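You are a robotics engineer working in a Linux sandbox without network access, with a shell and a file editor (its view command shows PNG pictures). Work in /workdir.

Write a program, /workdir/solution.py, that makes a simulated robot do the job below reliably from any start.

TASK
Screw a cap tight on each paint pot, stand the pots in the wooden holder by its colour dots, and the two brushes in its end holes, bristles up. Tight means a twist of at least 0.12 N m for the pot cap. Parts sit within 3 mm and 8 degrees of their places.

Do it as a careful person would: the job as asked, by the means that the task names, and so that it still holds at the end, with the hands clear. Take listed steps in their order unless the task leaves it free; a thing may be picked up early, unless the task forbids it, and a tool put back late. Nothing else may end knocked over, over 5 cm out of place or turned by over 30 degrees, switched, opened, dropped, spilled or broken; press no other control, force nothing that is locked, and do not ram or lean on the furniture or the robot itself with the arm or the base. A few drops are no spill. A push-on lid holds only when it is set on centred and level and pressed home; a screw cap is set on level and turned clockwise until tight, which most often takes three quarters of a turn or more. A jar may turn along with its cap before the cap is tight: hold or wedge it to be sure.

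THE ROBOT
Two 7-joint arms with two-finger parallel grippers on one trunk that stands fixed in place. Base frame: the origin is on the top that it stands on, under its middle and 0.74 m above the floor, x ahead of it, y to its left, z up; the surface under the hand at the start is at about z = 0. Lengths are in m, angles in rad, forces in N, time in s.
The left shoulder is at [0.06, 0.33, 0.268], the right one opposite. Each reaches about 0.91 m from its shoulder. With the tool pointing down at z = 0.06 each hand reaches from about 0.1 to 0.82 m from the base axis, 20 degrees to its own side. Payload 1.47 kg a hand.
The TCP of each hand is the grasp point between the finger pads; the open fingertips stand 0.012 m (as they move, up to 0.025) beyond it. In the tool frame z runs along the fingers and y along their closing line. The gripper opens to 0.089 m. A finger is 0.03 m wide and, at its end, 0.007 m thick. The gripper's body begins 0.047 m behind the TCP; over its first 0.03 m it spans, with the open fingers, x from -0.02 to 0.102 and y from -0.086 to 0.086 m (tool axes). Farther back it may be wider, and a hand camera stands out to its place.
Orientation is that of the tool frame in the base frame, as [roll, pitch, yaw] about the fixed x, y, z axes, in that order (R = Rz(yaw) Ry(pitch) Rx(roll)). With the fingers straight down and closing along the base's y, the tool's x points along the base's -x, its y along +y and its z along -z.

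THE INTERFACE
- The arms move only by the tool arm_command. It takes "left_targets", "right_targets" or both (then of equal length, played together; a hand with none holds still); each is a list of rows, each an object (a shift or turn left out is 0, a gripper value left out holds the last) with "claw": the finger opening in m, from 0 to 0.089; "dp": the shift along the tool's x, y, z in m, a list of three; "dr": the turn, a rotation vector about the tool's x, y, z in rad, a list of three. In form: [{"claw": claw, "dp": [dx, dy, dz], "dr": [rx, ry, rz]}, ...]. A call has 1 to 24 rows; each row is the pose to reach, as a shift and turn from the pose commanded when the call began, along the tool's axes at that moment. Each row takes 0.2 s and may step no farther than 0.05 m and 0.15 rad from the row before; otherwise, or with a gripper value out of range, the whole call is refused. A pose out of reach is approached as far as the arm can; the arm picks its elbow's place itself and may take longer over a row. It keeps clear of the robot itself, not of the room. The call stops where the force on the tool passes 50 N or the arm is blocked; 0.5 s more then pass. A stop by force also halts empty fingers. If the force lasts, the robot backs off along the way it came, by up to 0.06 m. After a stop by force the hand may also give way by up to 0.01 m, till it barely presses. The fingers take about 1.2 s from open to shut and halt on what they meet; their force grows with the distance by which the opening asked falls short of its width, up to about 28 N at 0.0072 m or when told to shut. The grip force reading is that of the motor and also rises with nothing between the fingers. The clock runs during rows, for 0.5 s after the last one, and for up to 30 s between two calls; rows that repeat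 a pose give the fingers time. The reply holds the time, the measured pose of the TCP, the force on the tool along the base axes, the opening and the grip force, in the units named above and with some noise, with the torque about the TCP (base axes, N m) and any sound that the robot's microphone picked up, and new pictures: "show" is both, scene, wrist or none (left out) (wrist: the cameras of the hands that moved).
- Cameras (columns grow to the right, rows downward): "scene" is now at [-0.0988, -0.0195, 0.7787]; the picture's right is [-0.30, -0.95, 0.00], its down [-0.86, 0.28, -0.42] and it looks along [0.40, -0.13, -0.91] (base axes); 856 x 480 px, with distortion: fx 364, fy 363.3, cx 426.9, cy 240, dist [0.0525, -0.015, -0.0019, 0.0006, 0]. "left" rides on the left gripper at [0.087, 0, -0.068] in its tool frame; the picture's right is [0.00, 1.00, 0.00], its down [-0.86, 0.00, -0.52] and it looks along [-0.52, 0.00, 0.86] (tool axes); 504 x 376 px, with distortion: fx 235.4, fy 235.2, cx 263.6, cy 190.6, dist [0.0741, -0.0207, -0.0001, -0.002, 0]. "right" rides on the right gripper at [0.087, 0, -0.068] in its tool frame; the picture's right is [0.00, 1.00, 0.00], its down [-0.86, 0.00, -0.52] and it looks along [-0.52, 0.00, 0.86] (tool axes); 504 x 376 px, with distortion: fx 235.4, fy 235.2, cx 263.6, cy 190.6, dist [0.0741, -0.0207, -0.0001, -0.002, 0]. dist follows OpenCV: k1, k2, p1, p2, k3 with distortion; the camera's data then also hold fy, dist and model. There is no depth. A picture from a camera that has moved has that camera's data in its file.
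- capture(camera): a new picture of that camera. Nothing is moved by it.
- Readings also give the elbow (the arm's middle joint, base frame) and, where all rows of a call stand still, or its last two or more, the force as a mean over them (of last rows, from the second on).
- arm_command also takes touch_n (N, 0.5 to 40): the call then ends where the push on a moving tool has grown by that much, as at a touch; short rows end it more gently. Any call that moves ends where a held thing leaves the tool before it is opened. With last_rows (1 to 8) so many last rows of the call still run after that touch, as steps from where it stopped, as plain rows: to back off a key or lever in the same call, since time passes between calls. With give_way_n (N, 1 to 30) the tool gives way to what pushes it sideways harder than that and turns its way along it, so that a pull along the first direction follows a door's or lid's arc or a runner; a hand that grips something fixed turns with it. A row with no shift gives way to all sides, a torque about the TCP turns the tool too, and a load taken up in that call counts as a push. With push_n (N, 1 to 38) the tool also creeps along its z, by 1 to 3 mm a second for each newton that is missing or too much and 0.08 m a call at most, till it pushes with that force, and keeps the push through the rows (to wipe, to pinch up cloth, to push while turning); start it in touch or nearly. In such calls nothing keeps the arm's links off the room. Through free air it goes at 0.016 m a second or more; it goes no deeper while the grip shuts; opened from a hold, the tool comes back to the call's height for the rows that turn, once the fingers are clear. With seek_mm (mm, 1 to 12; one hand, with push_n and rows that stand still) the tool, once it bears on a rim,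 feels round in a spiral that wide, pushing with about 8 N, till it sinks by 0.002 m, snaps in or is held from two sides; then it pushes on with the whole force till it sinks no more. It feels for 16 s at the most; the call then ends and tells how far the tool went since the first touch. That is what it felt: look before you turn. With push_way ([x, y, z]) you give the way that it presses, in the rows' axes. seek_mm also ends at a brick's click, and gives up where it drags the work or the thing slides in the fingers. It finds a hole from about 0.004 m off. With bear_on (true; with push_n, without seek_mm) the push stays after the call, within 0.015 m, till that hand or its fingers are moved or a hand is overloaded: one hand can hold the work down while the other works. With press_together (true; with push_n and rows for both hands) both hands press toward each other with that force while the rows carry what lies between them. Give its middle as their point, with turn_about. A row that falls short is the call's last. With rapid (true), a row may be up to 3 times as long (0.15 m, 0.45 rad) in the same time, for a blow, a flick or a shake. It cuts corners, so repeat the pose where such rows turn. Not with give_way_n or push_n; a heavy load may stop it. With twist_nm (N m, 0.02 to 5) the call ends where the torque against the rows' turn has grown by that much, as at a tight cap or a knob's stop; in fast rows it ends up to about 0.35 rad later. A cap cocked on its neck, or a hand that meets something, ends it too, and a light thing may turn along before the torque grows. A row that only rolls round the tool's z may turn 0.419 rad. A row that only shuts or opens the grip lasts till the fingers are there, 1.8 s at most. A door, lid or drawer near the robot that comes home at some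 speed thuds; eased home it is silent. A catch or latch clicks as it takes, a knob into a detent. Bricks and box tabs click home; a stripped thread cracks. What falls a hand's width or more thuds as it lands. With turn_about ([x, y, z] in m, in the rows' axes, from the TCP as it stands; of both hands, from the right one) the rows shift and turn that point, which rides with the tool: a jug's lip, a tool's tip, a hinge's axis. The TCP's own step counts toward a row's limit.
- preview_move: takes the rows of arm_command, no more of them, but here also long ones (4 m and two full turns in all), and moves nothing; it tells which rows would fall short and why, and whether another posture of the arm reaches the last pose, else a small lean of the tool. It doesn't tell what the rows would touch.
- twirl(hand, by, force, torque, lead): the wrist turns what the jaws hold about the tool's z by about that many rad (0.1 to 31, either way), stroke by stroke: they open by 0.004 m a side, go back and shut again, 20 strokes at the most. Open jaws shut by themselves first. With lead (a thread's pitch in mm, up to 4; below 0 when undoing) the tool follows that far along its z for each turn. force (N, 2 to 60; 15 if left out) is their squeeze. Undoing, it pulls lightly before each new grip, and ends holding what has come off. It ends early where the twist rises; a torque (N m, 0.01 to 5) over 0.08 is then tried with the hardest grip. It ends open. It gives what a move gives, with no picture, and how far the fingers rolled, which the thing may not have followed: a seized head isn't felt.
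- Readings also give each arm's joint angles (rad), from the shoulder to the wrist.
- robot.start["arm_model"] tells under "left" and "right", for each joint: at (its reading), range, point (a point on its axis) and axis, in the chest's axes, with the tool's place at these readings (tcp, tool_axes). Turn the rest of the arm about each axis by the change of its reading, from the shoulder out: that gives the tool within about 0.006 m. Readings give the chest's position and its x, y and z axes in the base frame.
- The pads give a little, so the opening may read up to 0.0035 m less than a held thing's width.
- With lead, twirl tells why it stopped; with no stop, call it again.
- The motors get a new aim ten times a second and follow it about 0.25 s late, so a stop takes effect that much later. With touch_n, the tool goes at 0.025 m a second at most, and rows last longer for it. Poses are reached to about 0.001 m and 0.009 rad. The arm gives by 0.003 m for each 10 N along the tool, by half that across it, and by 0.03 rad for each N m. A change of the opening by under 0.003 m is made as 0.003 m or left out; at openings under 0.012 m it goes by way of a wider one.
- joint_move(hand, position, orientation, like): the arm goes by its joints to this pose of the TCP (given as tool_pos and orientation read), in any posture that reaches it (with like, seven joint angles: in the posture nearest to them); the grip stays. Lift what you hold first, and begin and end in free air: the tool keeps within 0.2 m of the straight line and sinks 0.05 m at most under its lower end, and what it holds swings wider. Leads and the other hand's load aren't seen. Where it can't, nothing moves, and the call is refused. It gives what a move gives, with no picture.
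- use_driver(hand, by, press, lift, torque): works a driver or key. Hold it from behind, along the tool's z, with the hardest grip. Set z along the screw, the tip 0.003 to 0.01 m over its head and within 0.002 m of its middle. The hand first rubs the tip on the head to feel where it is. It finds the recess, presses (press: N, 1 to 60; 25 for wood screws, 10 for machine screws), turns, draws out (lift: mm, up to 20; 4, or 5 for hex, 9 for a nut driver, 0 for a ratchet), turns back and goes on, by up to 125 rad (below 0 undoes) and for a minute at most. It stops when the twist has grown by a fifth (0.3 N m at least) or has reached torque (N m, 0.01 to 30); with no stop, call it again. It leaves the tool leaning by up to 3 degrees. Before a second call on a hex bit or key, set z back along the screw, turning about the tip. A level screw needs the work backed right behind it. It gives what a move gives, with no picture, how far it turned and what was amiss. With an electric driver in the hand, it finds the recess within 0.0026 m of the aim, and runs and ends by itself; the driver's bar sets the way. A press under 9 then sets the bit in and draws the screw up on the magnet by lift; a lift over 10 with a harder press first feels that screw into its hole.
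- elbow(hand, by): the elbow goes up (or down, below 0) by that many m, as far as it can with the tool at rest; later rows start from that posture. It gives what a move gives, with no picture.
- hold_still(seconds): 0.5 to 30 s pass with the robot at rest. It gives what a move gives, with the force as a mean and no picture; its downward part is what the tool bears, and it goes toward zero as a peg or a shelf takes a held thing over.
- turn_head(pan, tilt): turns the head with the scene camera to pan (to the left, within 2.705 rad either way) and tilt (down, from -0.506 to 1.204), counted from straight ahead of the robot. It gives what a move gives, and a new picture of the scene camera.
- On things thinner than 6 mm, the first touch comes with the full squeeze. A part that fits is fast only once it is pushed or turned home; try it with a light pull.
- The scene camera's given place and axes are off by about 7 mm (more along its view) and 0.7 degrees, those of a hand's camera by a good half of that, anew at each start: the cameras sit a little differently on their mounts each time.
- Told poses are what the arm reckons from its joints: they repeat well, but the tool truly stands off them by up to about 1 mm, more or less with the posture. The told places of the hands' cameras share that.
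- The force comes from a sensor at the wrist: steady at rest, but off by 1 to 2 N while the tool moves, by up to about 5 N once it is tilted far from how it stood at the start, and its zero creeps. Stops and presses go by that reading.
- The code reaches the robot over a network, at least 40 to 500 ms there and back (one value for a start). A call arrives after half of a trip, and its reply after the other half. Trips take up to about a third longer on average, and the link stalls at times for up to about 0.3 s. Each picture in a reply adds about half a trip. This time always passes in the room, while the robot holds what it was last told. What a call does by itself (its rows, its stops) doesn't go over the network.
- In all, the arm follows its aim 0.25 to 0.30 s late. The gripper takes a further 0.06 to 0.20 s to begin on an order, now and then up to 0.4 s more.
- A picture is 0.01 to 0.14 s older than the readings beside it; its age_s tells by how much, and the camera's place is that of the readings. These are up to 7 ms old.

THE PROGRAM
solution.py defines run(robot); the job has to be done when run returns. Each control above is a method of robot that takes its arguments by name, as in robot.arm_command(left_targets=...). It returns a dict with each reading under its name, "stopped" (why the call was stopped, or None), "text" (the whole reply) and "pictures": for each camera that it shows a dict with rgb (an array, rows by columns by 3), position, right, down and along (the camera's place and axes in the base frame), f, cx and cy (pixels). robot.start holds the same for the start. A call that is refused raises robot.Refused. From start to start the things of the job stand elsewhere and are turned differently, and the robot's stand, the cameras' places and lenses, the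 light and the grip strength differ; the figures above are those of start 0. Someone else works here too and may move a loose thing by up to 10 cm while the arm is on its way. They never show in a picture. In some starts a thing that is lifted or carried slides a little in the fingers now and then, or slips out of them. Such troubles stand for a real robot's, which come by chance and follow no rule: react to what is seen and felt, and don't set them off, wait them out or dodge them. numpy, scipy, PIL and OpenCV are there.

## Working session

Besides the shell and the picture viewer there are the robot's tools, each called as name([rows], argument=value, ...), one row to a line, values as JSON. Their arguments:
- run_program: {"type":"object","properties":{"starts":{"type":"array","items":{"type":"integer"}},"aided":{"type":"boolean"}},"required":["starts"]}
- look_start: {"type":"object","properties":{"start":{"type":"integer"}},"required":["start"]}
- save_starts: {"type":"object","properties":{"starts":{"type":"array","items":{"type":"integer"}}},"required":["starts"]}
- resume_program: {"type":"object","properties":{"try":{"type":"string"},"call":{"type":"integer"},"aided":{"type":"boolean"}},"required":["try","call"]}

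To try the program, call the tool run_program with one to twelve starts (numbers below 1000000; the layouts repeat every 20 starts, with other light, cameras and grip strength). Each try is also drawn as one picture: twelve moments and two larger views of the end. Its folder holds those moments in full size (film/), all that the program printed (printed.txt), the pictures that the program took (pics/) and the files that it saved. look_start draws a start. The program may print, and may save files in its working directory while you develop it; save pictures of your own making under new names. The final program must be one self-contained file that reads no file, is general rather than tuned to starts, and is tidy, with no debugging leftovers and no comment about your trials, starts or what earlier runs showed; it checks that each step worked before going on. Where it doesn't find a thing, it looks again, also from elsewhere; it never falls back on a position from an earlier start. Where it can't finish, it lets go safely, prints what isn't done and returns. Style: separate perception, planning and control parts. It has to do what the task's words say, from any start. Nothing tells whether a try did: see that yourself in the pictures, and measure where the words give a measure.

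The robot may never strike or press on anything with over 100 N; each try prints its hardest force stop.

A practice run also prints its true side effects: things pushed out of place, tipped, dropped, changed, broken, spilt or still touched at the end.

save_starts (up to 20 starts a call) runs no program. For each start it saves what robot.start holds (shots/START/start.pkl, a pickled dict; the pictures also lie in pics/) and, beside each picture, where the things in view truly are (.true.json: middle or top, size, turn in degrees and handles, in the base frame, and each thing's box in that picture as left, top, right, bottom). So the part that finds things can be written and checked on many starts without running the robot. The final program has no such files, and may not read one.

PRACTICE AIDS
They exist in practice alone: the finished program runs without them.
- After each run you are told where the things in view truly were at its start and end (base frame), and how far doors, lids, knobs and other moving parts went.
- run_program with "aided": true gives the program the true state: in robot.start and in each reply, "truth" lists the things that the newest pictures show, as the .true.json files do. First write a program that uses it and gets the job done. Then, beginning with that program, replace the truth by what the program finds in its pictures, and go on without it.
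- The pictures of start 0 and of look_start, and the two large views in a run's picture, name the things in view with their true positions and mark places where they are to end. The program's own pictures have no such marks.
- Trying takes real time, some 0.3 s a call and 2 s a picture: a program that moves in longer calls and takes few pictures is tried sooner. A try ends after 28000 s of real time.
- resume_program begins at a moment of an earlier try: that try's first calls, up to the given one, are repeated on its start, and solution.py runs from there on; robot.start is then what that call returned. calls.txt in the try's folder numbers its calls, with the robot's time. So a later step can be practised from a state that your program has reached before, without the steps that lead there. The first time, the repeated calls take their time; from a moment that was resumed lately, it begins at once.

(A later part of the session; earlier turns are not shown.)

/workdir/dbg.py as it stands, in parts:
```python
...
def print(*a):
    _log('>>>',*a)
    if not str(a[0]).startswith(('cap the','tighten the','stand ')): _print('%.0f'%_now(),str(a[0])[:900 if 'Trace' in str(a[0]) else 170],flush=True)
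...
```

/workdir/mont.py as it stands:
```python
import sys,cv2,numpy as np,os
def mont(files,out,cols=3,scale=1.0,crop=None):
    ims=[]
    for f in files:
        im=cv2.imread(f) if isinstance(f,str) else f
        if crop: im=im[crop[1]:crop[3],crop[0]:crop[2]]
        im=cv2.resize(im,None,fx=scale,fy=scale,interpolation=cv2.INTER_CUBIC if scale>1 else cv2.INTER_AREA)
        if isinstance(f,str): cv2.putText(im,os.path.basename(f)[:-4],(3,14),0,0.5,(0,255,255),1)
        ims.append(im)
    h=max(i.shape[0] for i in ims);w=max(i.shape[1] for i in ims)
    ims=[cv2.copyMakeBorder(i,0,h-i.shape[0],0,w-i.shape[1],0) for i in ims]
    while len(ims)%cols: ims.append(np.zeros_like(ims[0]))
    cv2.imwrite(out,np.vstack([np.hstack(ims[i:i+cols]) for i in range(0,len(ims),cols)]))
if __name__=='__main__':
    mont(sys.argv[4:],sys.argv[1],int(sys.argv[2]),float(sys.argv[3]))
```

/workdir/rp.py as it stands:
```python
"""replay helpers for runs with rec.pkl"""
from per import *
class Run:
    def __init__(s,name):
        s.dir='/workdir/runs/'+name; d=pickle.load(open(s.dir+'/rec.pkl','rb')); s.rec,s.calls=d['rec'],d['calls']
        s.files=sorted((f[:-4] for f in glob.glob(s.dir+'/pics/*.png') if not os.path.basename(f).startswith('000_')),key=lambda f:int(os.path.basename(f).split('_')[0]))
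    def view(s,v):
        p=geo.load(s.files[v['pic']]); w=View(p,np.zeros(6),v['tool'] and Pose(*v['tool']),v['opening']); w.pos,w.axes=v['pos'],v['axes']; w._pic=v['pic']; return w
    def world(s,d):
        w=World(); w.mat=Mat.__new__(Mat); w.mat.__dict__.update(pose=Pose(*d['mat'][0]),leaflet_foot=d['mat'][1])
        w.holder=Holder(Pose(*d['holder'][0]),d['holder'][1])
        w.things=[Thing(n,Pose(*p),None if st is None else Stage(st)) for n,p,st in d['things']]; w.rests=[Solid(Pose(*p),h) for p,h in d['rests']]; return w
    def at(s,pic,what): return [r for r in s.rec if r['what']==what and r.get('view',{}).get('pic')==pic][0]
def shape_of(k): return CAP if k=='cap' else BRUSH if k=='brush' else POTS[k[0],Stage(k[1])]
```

```bash
cd /workdir && ls runs/037_start1252/pics | grep png | sort -n | sed -n '112,128p' | tr '\n' ' '; python3 mont.py m.png 2 1.4 runs/037_start1252/pics/645_right.png runs/037_start1252/pics/671_left.png runs/037_start1252/pics/641_right.png runs/037_start1252/pics/666_right.png; grep -n "^67[0-5]" runs/037_start1252/calls.txt | cut -c1-330; sed -n 1,148p src/c_shape.py
```

```text
692_right.png 694_right.png 696_right.png 700_right.png 705_scene.png 707_left.png 709_left.png 711_left.png 713_left.png 716_right.png 718_right.png 720_right.png 722_right.png 727_left.png 735_scene.png 737_left.png 739_left.png 670:670 1325.0 s arm_command
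671:671 1325.4 s capture
672:672 1327.6 s arm_command
673:673 1330.2 s arm_command
674:674 1333.1 s arm_command
675:675 1335.9 s arm_command

class Shape:
    """A turned part, about the z axis through its middle.

    The profile lists its rings from the foot to the top as (radius, height, colour of the band
    that leads up to the ring); a band without a colour is not used to recognise the part.
    `marked` are the heights of those rings that show as a line on its face; the fingers take it
    between the heights `held`.
    """

    def __init__(self, profile, marked, held):
        rings = np.array([(0.0, 0.0)] + [ring[:2] for ring in profile])
        self.radius, self.length = rings.max(0)
        self.marked = np.isin(rings[:, 1], marked)
        self.rings = rings - [0.0, self.length / 2]
        self.normals = unit(np.diff(rings, axis=0))[:, ::-1] * [1, -1]
        self.colours = [colour for _, _, colour in profile]
        self.skin = self._skin()
        self.held = np.array(held) - self.length / 2
        self.width = 2 * self.radius
        self.hull = np.concatenate([radius * spokes(24) + height * UP for radius, height in self.rings[1:-1]])

    def _skin(self):
        """For each colour: points spread over its bands, and their normals scaled by the area they stand for."""
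        skin = {}
        for low, high, normal, colour in zip(self.rings, self.rings[1:], self.normals, self.colours):
            slant = norm(high - low)
            rows = math.ceil(slant / 0.009)
            for radius, height in low + (np.arange(rows)[:, None] + 0.5) / rows * (high - low) if colour else ():
                out = spokes(max(5, round(radius / 0.0013)))
                area = math.tau * radius * slant / rows / len(out)
                skin.setdefault(colour, []).append(
                    np.c_[radius * out + height * UP, area * (normal[0] * out + normal[1] * UP)])
        return {colour: np.hsplit(np.concatenate(parts), 2) for colour, parts in skin.items()}

    def reach_down(self, axis):
        """How far its lowest point lies under its middle."""
        level = math.sqrt(max(0.0, 1 - axis[2] ** 2))
        return float(np.max(self.rings[:, 0] * level - self.rings[:, 1] * axis[2]))

    def span(self, axis):
        """Its width between the fingers, given its axis in the tool's frame."""
        return self.length if abs(axis[1]) > 0.7 else self.width

    def outline(self, eye):
        """Its contour and the lines on its face as seen from a point."""
        parts = []
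        for index, (radius, height) in enumerate(self.rings[1:-1], 1):
            out = spokes(max(16, round(radius / 0.0004)))
            points = radius * out + height * UP
            outward, upward = np.sum((eye - points) * out, -1), eye[2] - height
            (r0, h0), (r1, h1) = self.normals[index - 1:index + 1]
            lower, upper = self.colours[index - 1:index + 1]
            below, above = r0 * outward + h0 * upward > 0, r1 * outward + h1 * upward > 0
            convex = r0 * h1 - h0 * r1 > 0
            for keep, inward, step in (
                    (convex & below & ~above, h0 * out - r0 * UP, colour_step("mat", lower)),
                    (convex & above & ~below, r1 * UP - h1 * out, colour_step("mat", upper)),
                    (self.marked[index] & above & below, r1 * UP - h1 * out, colour_step(lower, upper))):
                if keep.any():
                    parts.append(Outline(points, out[:, [1, 0, 2]] * [-1, 1, 0], inward, 0 * out + step).only(keep))
        for low, high, normal, colour in zip(self.rings, self.rings[1:], self.normals, self.colours):
            count = min(round(norm(high - low) / 0.002), 20)
            cos = (low[0] - normal[1] * (eye[2] - low[1]) / max(normal[0], 1e-9)) / max(norm(eye[:2]), 1e-9)
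            for side in (1, -1) if count > 1 and abs(cos) < 0.95 else ():
                out = heading(azimuth_of(eye) + side * math.acos(cos))
                ends = low[0] * out + low[1] * UP, high[0] * out + high[1] * UP
                parts.append(segment(*ends, count, -out, colour_step("mat", colour)))
        outline = Outline.join(parts)
        steps = np.arange(0.001, min(self.length, 0.05), 0.002)[:, None, None]
        way = outline.points + steps * unit(eye - outline.points)
        hull = np.interp(way[..., 2], self.rings[1:-1, 1], self.rings[1:-1, 0], left=0.0, right=0.0)
        return outline.only(~np.any(np.hypot(way[..., 0], way[..., 1]) < hull - 0.0003, axis=0))

    def match(self, view, centres, axes):
        """For each of many poses: how well the picture's colours agree, and the share of the part in sight."""
        agreed, seen, facing = np.zeros((3, len(centres)))
        for colour, (points, normals) in self.skin.items():
            points = centres[:, None] + points @ axes.transpose(0, 2, 1)
            area = np.sum((normals @ axes.transpose(0, 2, 1)) * unit(view.pos - centres)[:, None], -1).clip(0)
            shown = area * view.shows(points)
            agreed += np.sum(shown * view.like(colour, points), 1)
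            seen += shown.sum(1)
            facing += area.sum(1)
        return agreed / np.maximum(seen, 0.5 * facing + 1e-12), seen / (facing + 1e-12)

    def agreement(self, views, poses):
        """The mean match of each pose over the better half of the pictures that would show it."""
        match, seen = np.array([self.match(view, *stacked(poses)) for view in views]).transpose(1, 2, 0)
        count = np.maximum((np.sum(seen > 0.4, 1) + 1) // 2, 1)
        return np.cumsum(-np.sort(-match, 1), 1)[np.arange(len(poses)), count - 1] / count

    def best_of(self, views, poses):
        """The pose that the colours in all the pictures agree with best."""
        match, seen = np.array([self.match(view, *stacked(poses)) for view in views]).transpose(1, 2, 0)
        return poses[np.argmax(np.sum((match - 0.5) * seen ** 2, 1))]

    def lengthwise(self, views, pose):
        """The best pose along the same line, either way round."""
        shifts = np.arange(-0.55 * self.length, 0.55 * self.length, 0.002)
        return self.best_of(views, [Pose.along(pose.pos + shift * pose.z, way * pose.z)
                                    for way in (1, -1) for shift in shifts])

    def polished(self, views, pose, shift, tilt):
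        """The best pose nearby, found in ever smaller steps."""
        steps = np.random.default_rng(0).normal(size=(5, 48, 2, 3)) * 0.65 ** np.arange(5)[:, None, None, None]
        for trials in steps:
            pose = self.best_of(views, [pose] + [pose.shifted(shift * a).turned(tilt * b) for a, b in trials])
        return pose

    def fit(self, views, guess, shift, tilt, axes=np.eye(3), reaches=(6, 4, 2.5, 1.5)):
        """The pose near a guess at which the outline fits, and its Fit.

        The guess is thought to be off by `shift` along and by `tilt` about the given axes.
        """
        def pose_at(values):
            return guess.turned(axes @ values[3:]).shifted(axes @ values[:3])

        def staging(values):
            pose = pose_at(values)
            return [(view, pose) for view in views]

        spread = np.r_[np.broadcast_to(shift, 3), np.broadcast_to(tilt, 3)] + 1e-6
        fit = fit_outline(self.outline, staging, np.zeros(6), spread, reaches)
        return pose_at(fit.values), fit


class Stage(IntEnum):
    """Where a pot's cap is: off, resting on the neck, or in one of three even steps down its thread."""
    OPEN, CAPPED, STARTED, NEARLY_DOWN, SCREWED = range(5)


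def pot_shape(paint, stage):
    body = [(0.0141, 0.0, paint), (0.0159, 0.0017, paint), (0.0159, 0.0188, paint), (0.0159, 0.0266, "black"),
            (0.0159, 0.029, paint), (0.0138, 0.0322, paint)]
    if stage == Stage.OPEN:
        top = [(0.0138, 0.0438, "white"), (0.0122, 0.04385, "white"), (0.0, 0.0439, paint)]
        return Shape(body + top, marked=(0.0188, 0.0266, 0.0322, 0.04385), held=(0.015, 0.029))
    rim = np.interp(stage, (Stage.CAPPED, Stage.SCREWED), (0.0372, 0.0333))
    top = [(0.0138, rim, None), (0.017, rim, None), (0.017, rim + 0.0129, "cap"), (0.0, rim + 0.013, "cap")]
    return Shape(body + top, marked=(0.0188, 0.0266, rim + 0.0129), held=(rim, rim + 0.013))


POTS = {(paint, stage): pot_shape(paint, stage) for paint in PAINTS for stage in Stage}
CAP = Shape([(0.017, 0.0, "cap"), (0.017, 0.0129, "cap"), (0.0, 0.013, "cap")], marked=(0.0, 0.0129), held=(0.0, 0.013))
BRUSH = Shape([(0.0035, 0.0, "green"), (0.0061, 0.0036, "green"), (0.0061, 0.1002, "green"), (0.0054, 0.1003, None),
               (0.0054, 0.1187, None), (0.0059, 0.1284, "bristle"), (0.0041, 0.1384, "bristle"),
               (0.0017, 0.1417, "bristle"), (0.0, 0.1418, None)], marked=(0.1002, 0.1187), held=(0.046, 0.082))[ WARN:0@0.023] global loadsave.cpp:275 findDecoder imread_('runs/037_start1252/pics/671_left.png'): can't open/read file: check file path/integrity
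Traceback (most recent call last):
  File "/workdir/mont.py", line 15, in <module>
    mont(sys.argv[4:],sys.argv[1],int(sys.argv[2]),float(sys.argv[3]))
    ~~~~^^^^^^^^^^^^^^^^^^^^^^^^^^^^^^^^^^^^^^^^^^^^^^^^^^^^^^^^^^^^^^
  File "/workdir/mont.py", line 7, in mont
    im=cv2.resize(im,None,fx=scale,fy=scale,interpolation=cv2.INTER_CUBIC if scale>1 else cv2.INTER_AREA)
cv2.error: OpenCV(4.12.0) /io/opencv/modules/imgproc/src/resize.cpp:4208: error: (-215:Assertion failed) !ssize.empty() in function 'resize'
```

View /workdir/m.png

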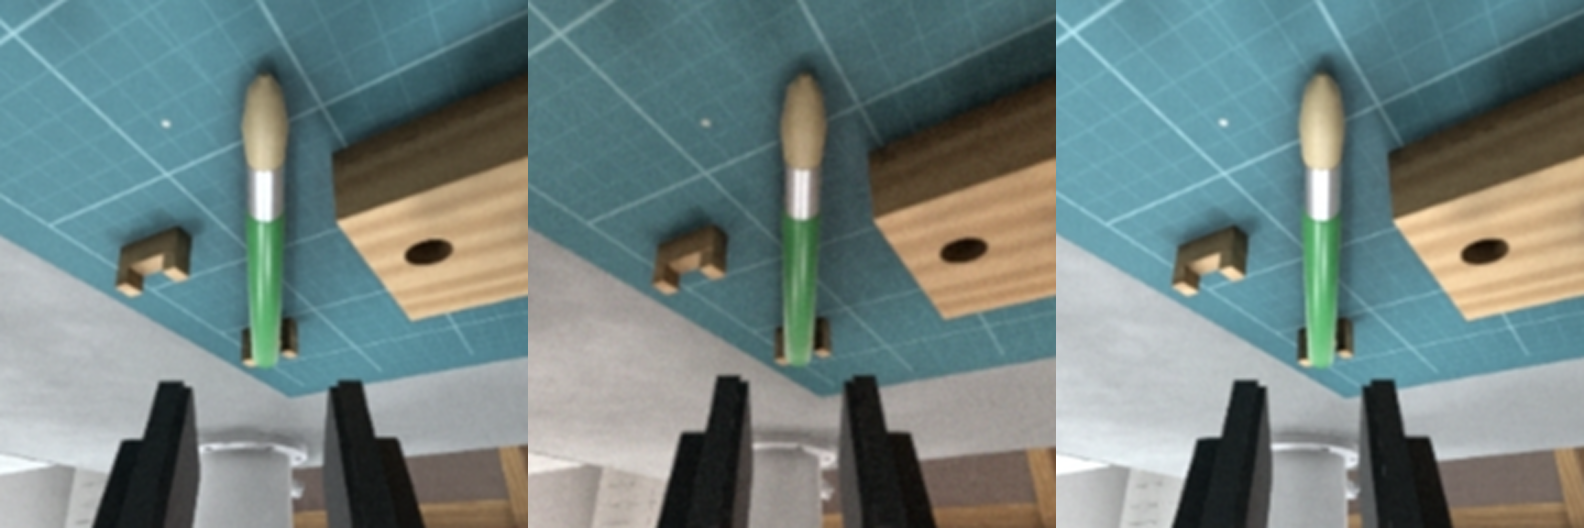

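```bash
cd /workdir && python3 mont.py m.png 2 1.4 runs/037_start1252/pics/700_right.png runs/037_start1252/pics/727_left.png runs/037_start1252/pics/696_right.png runs/037_start1252/pics/718_right.png; cat > t_m6.py <<'EOF'
from rp import *
np.set_printoptions(precision=1,suppress=True,linewidth=200)
R=Run('037_start1252')
for i in range(668,675):
    c,p,r=R.calls[i]; print(i+1,c,np.array(r['left_tool_pos'])*1e3,r['left_wrist_force'],r['left_moment'],r['left_grip_width'],r['stopped'])
EOF
python3 t_m6.py
```

```text
669 arm_command [ 373.5 -217.4  103.2] [0.1, -0.4, 0.6] [0.06, 0.08, 0.02] 0.046 None
670 arm_command [ 373.6 -217.3  103.1] [0.0, -0.4, 0.6] [0.07, 0.05, 0.03] 0.0431 NoneTraceback (most recent call last):
  File "/workdir/t_m6.py", line 5, in <module>
    c,p,r=R.calls[i]; print(i+1,c,np.array(r['left_tool_pos'])*1e3,r['left_wrist_force'],r['left_moment'],r['left_grip_width'],r['stopped'])
                                           ~^^^^^^^^^^^^^^^^^
KeyError: 'left_tool_pos'
```

View /workdir/m.png

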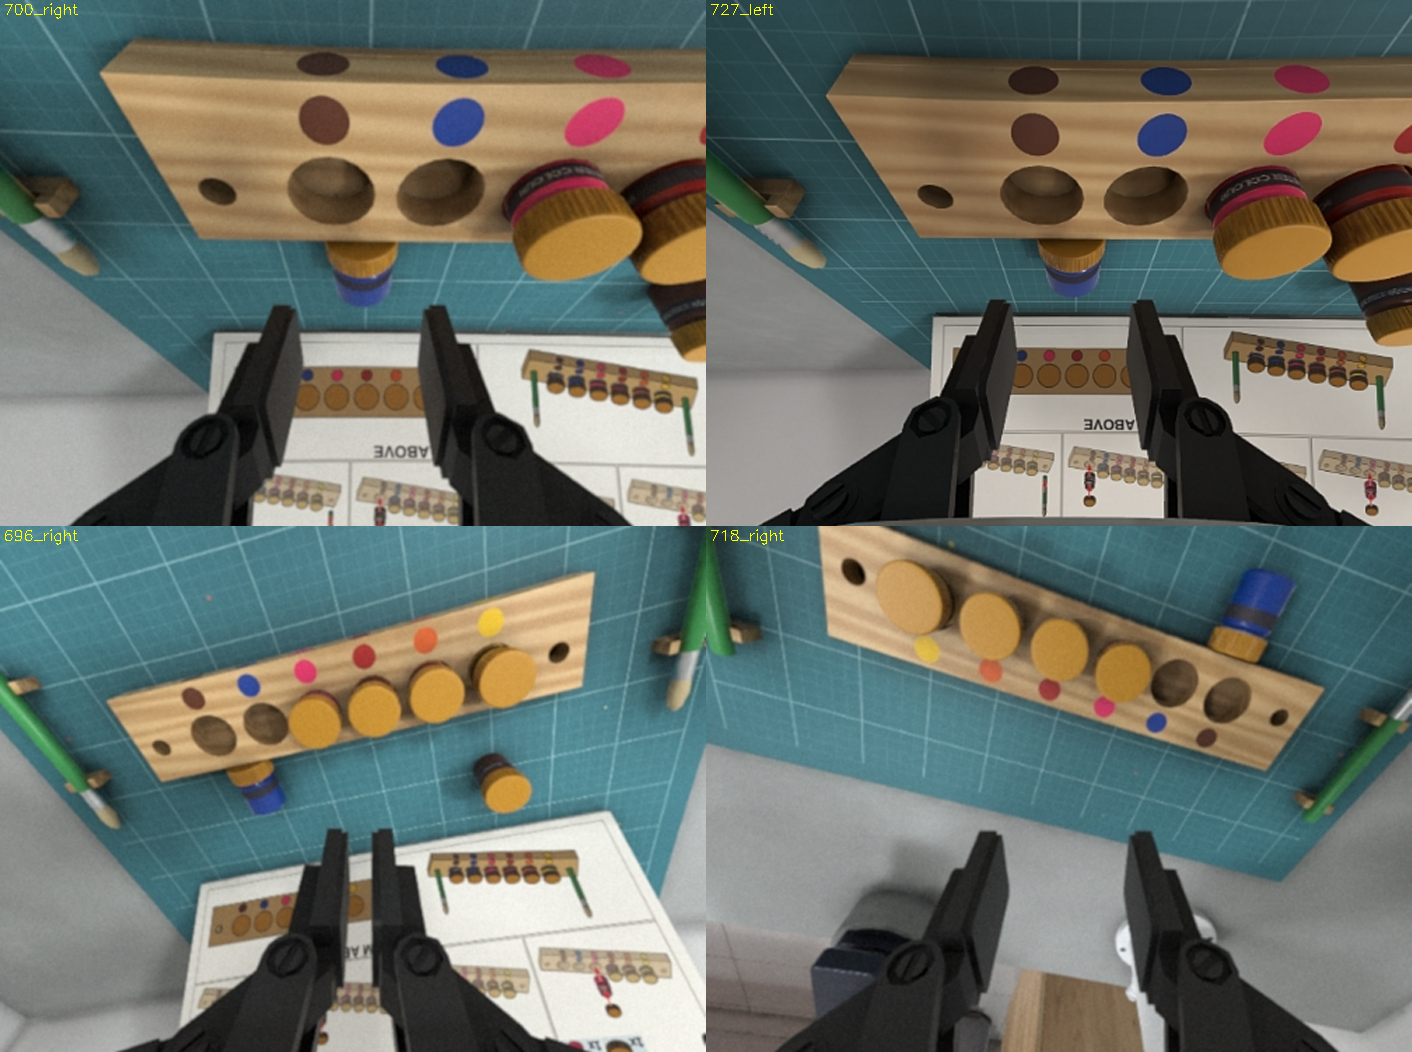

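```bash
cd /workdir && cat t_fall.py; grep -n -B12 "no way to move the cap" runs/037_start1407/log.txt | cut -c1-170 | head -60; sed -n 1,163p src/h_arm.py
```

```text
"""t_fall.py kind count : can the planner deal with a thing that fell near where it was taken?"""
from t_plan import *
from multiprocessing import Pool
import io,contextlib
def scene(kind,seed):
    rng=np.random.default_rng(seed); n=int(rng.integers(20)); w,P,arms=setup(n)
    k=int(rng.integers(6)) if kind!='brush' else 6; late=kind=='brush' or (kind=='pot' and rng.random()<0.5)
    for i,paint in enumerate(PAINTS):
        if late or i<k+(kind=='pot'): w.named(paint)[0].restage(Stage.SCREWED); w.things.remove(w.named('cap')[0])
        if late and i<k: p=w.named(paint)[0]; p.pose=Seat.in_holder(w.holder,SOCKETS[i]).pose_for(p.shape)
    th=w.named(list(PAINTS)[k])[0] if kind=='pot' else w.named(kind)[int(rng.integers(len(w.named(kind))))]
    start=th.pose
    for _ in range(999):
        axis=heading(rng.uniform(0,math.tau)) if kind!='brush' or rng.random()<0.4 else heading(rng.normal()*0.5)
        if kind=='cap' and rng.random()<0.7: axis=-UP
        pos=at_height(start.pos+rng.normal(size=3)*0.03,0); pos[2]=w.floor_under(pos)+th.shape.reach_down(axis)
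        th.pose=Pose.along(pos,axis); hull=th.pose.place(np.r_[th.shape.hull,load_spheres(th.shape,level_pose(0,0,0))[:,:3]*[.9,.9,1]])
        gap=min(s.distance(hull).min() for s in w.solids([th])+w.rests)
        if gap>0.0005 and w.ground_gap(hull).min()>-0.001 and pos[2]<0.04: return n,w,P,arms,th,gap
def job(a):
    kind,seed=a; o=io.StringIO(); n,w,P,arms,th,gap=scene(kind,seed); H=w.holder.pose.pos
    head='%d L%d rel %s az%.0f t%.0f gap %.0f'%(seed,n,(th.pose.pos-H)[:2]*1e3,np.degrees(azimuth_of(th.pose.z)),np.degrees(th.pose.tilt),gap*1e3); t0=time.process_time(); res='LONG'
    with contextlib.redirect_stdout(o):
        final=Seat.in_holder(w.holder,min(END_HOLES,key=lambda h:norm(w.holder.pose.place(h)-th.pose.pos)))
        for k in range(5):
            home(P,arms)
            if can(P.transfer,th,final) if kind=='brush' else th.pose.tilt<0.7: res='ok%d'%k; break
            try: it,seat=P.clearing(th)
            except Setback: res='NO RELAY'; break
            try: xfer(w,P,arms,it,seat,False)
            except Setback as e: res='SETBACK %s'%e; break
    if 'NOPATH' in o.getvalue(): res+=' NOPATH'
    return res,head+' %.0fs'%(time.process_time()-t0)
if __name__=='__main__':
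    np.set_printoptions(precision=0,suppress=True)
    seeds=range(int(sys.argv[2])) if len(sys.argv)==3 else map(int,sys.argv[3:])
    with Pool(2) as p: R=p.map(job,[(sys.argv[1],s) for s in seeds],1)
    print(Counter(r for r,_ in R))
    for r,h in R:
        if not r.startswith('ok') or 'NOPATH' in r or len(sys.argv)>3: print(r,h)
102- 334.0 #176  travel r [269.2 -69.9 191.1] az-90 tilt80 c2.27 o60 q[ 0.2 -0.4  0.   3.   1.6  1.3  0.5]
103- 336.9 #178  check_load: p32 grip [ 0.4  1.2 32.6] z [  1.    0.  -57.3] orange pot4 [269.4  51.1 183.1] t1 
104- 344.0 #181  clasp: right 0.0315 tool [269.8  39.6 172.6]
105- 349.7 #185  tighten: 1/-2 13/14 22/21 23/22 38/36
106- 352.9 #187  travel r [ 340.1 -569.9  250. ] az0 tilt0 c0.00 o88 q[-0.7 -0.4  0.   2.3  0.   1.2 -0.7]
107- 355.8 #188  travel l [380.3  50.8  66.7] az-125 tilt1 c0.03 o46 q[ 0.7  0.1  0.   2.4  0.   0.6 -1.5]
108- 357.9 #190  check_load: p33 grip [ 0.4  1.2 32.6] z [  1.    0.  -57.3] orange pot4 [378.8  51.1  56.5] t0 
109- 360.8 #191  lower: True off [ 0.9 -0.3 -0.4]
110- 363.6 #193  >>> cap the red pot
111- 363.6 #193  set_aside 
112- 363.6 #193    travel l [ 137.5 -262.1   36. ] az-151 tilt47 c6.06 o52 q[ 1.3  0.6  0.   2.   1.6  0.6 -2.6]
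113- 372.0 #198    track: p34 cap [ 136.4 -269.1   11.8] t20 
114: 372.0 #198  >>> setback while trying to cap the red pot: there is no way to move the cap
--
134-         blue pot0 [ 409.8 -228.1   30.9] t0 
135-         brown pot0 [409.  -21.3  30.9] t0 
136-         brush [ 307.9 -361.    24.7] t90 
137-         brush [307.1 111.2  24.7] t90 
138-         cap [ 201.7 -232.4   15.5] t0 
139-         cap [180.9 -38.9  15.5] t0 
140-         cap [ 137.1 -270.2   11.6] t20 
141-         cap [238.9 -92.8  15.5] t0 
142- 407.6 #219  >>> cap the red pot
143- 407.6 #219  set_aside 
144- 407.6 #219    travel r [ 137.6 -261.1   36.9] az-153 tilt47 c6.13 o52 q[ 0.9 -0.   0.   2.8 -0.1  1.1 -2.8]
145- 435.4 #223    track: p44 cap [ 137.  -271.3   11.6] t20 
146: 435.4 #223  >>> setback while trying to cap the red pot: there is no way to move the cap
--
166-         blue pot0 [ 409.8 -228.1   31. ] t0 
167-         brown pot0 [408.9 -21.3  30.9] t0 
168-         brush [306.8 111.3  24.7] t90 
169-         brush [ 307.9 -360.5   24.7] t90 
170-         cap [ 201.9 -232.4   15.5] t0 
171-         cap [180.8 -39.   15.5] t0 
172-         cap [238.9 -92.9  15.5] t0 
173-         cap [ 137.6 -270.4   11.9] t20 
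174- 471.0 #244  >>> cap the red pot
175- 471.0 #244  set_aside 
176- 471.0 #244    travel r [ 139.2 -259.1   36.2] az-153 tilt53 c7.94 o43 q[ 0.9  0.1  0.   2.7 -0.1  1.2 -2.8]
177- 499.8 #248    track: p54 cap [ 137.2 -271.1   11.9] t20 
178: 499.8 #248  >>> setback while trying to cap the red pot: there is no way to move the cap


# ======================================================================================
# Control
# ======================================================================================


@dataclass
class Load:
    """A thing in a hand: its pose in the tool's frame, and the place that it was taken from."""
    thing: Thing
    grip: Pose
    origin: Seat
    measured: bool = False   # whether a picture has shown the grip yet

    @property
    def width(self):
        return self.thing.shape.span(self.grip.z)


def rows_along(poses, step, angle=0.13):
    """Evenly spaced poses along a path, without its first."""
    rows = [max(norm(b.pos - a.pos) / step, turn_between(a, b) / angle) + 1e-9 for a, b in zip(poses, poses[1:])]
    marks = np.r_[0.0, np.cumsum(rows)]
    places = np.interp(np.linspace(0, marks[-1], math.ceil(marks[-1]) + 1)[1:], marks, range(len(poses)))
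    legs = np.minimum(places.astype(int), len(poses) - 2)
    return [between(poses[leg], poses[leg + 1], place - leg) for leg, place in zip(legs, places)]


class Rig:
    """The robot's controls and its latest readings."""

    def __init__(self, robot):
        self.robot, self.reading = robot, robot.start
        self.arms = {side: Arm(self, side) for side in OUTWARD}
        self.scene_mount = np.zeros(6)

    def call(self, control, **arguments):
        try:
            reply = getattr(self.robot, control)(**arguments)
        except self.robot.Refused as refusal:
            raise Refusal(f"{control} was refused: {refusal}") from refusal
        if "left_tool_pos" in reply:
            self.reading = reply
        return reply

    def look(self):
        return View(self.call("capture", camera="scene")["pictures"]["scene"], self.scene_mount)


class Arm:
    """One arm with its hand and camera. `aim` is the pose last commanded."""

    def __init__(self, rig, side):
        self.rig, self.side = rig, side
        self.aim = self.tool
        self.load, self.shut = None, False
        self.mount = np.zeros(6)
        self._tool_from_camera = self._camera(rig.reading["pictures"][side]).inverse() @ self.tool

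    def _read(self, name):
        return np.array(self.rig.reading[f"{self.side}_{name}"], float)

    @staticmethod
    def _camera(picture):
        axes = Rotation.from_matrix(np.array([picture[k] for k in ("right", "down", "along")]).T).as_matrix()
        return Pose(np.array(picture["position"], float), axes)

    @property
    def tool(self):
        return Pose(self._read("tool_pos"), Rotation.from_euler("xyz", self._read("orientation")).as_matrix())

    @property
    def joints(self):
        return self._read("joint angles")

    @property
    def opening(self):
        return float(self._read("grip_width"))

    def twist_about(self, point):
        """The torque on the tool about the vertical through a point."""
        return float((self._read("moment") + np.cross(self.tool.pos - point, self._read("wrist_force")))[2])

    def look(self):
        picture = self.rig.call("capture", camera=self.side)["pictures"][self.side]
        return View(picture, self.mount, self._camera(picture) @ self._tool_from_camera, self.opening)

    def command(self, rows, **options):
        return self.rig.call("arm_command", **{f"{self.side}_targets": rows}, **options)

    def follow(self, poses, **options):
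        """Plays poses, one a row. Returns False if a touch or a twist, asked for in the options, ended it."""
        while poses:
            batch = [poses[0], *itertools.takewhile(lambda pose: turn_between(self.aim, pose) < 2.9, poses[1:24])]
            steps = [self.aim.inverse() @ pose for pose in batch]
            rows = [{"dp": step.pos.tolist(), "dr": turn_of(step.axes).tolist()} for step in steps]
            reply = self.command(rows, **options)
            self.aim, poses = batch[-1], poses[len(batch):]
            if not self._arrived(reply, bool(options)):
                return False
        return True

    def _arrived(self, reply, may_stop):
        stopped = reply["stopped"]
        short = "out of reach" in reply["text"] or norm(self.tool.pos - self.aim.pos) > 0.012
        if stopped or short:
            self.aim = self.tool
        if self.load and not self.loaded:
            raise Setback(f"the {self.load.thing} slipped out of the fingers")
        if "left the tool" in (stopped or ""):
            raise Setback(f"what the {self.side} hand held has slipped")
        if (stopped and not may_stop) or (short and not stopped):
            raise Setback(f"the {self.side} arm did not get there: {stopped or 'out of reach'}")
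        return not stopped

    def move(self, *poses, step=0.035, **options):
        """Goes along straight lines."""
        return self.follow(rows_along([self.aim, *poses], step), **options)

    def corrected(self, goal):
        """The aim that brings the tool to a goal if it stays as far off its aim as it is now."""
        return goal @ (self.tool.inverse() @ self.aim)

    def jump(self, goal, joints):
        """Goes by the joints, into this posture."""
        reply = self.rig.call("joint_move", hand=self.side, position=goal.pos.tolist(), like=joints.tolist(),
                              orientation=Rotation.from_matrix(goal.axes).as_euler("xyz").tolist())
        self.aim = goal
        self._arrived(reply, False)

    def feel_down(self):
        """Presses lightly downward and feels round for a hole."""
        self.command([{}, {}], push_n=6.0, seek_mm=4.0, push_way=(-self.tool.axes[2]).tolist())
        self.aim = self.tool

    def hang(self):
        """How far the fingertips, or what they hold, reach under the TCP."""
        points = hand_spheres(self.opening)[:-len(HAND_BODY)]
        if self.load:
            points = np.r_[points, load_spheres(self.load.thing.shape, self.load.grip)]
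        return float(-np.min(points[:, :3] @ self.tool.axes[2]))

    def open(self, opening):
        self.load, self.shut = None, False
        if abs(self.opening - opening) > 0.002:
            self.command([{"claw": float(min(opening, WIDE_OPEN))}])

    def holds(self, width):
        return -0.0035 < self.opening - width < 0.002

    @property
    def loaded(self):
        """Whether the fingers still hold what they took."""
        return self.load is not None and self.holds(self.load.width)

    def clasp(self, width):
        self.shut = True
        self.command([{"claw": 0.0}])
        if self.opening > width + 0.002:
            self.command([{}, {}])
        if not self.holds(width):
            raise Setback(f"the {self.side} fingers shut to {self.opening:.4f} m, not on what was meant")
```

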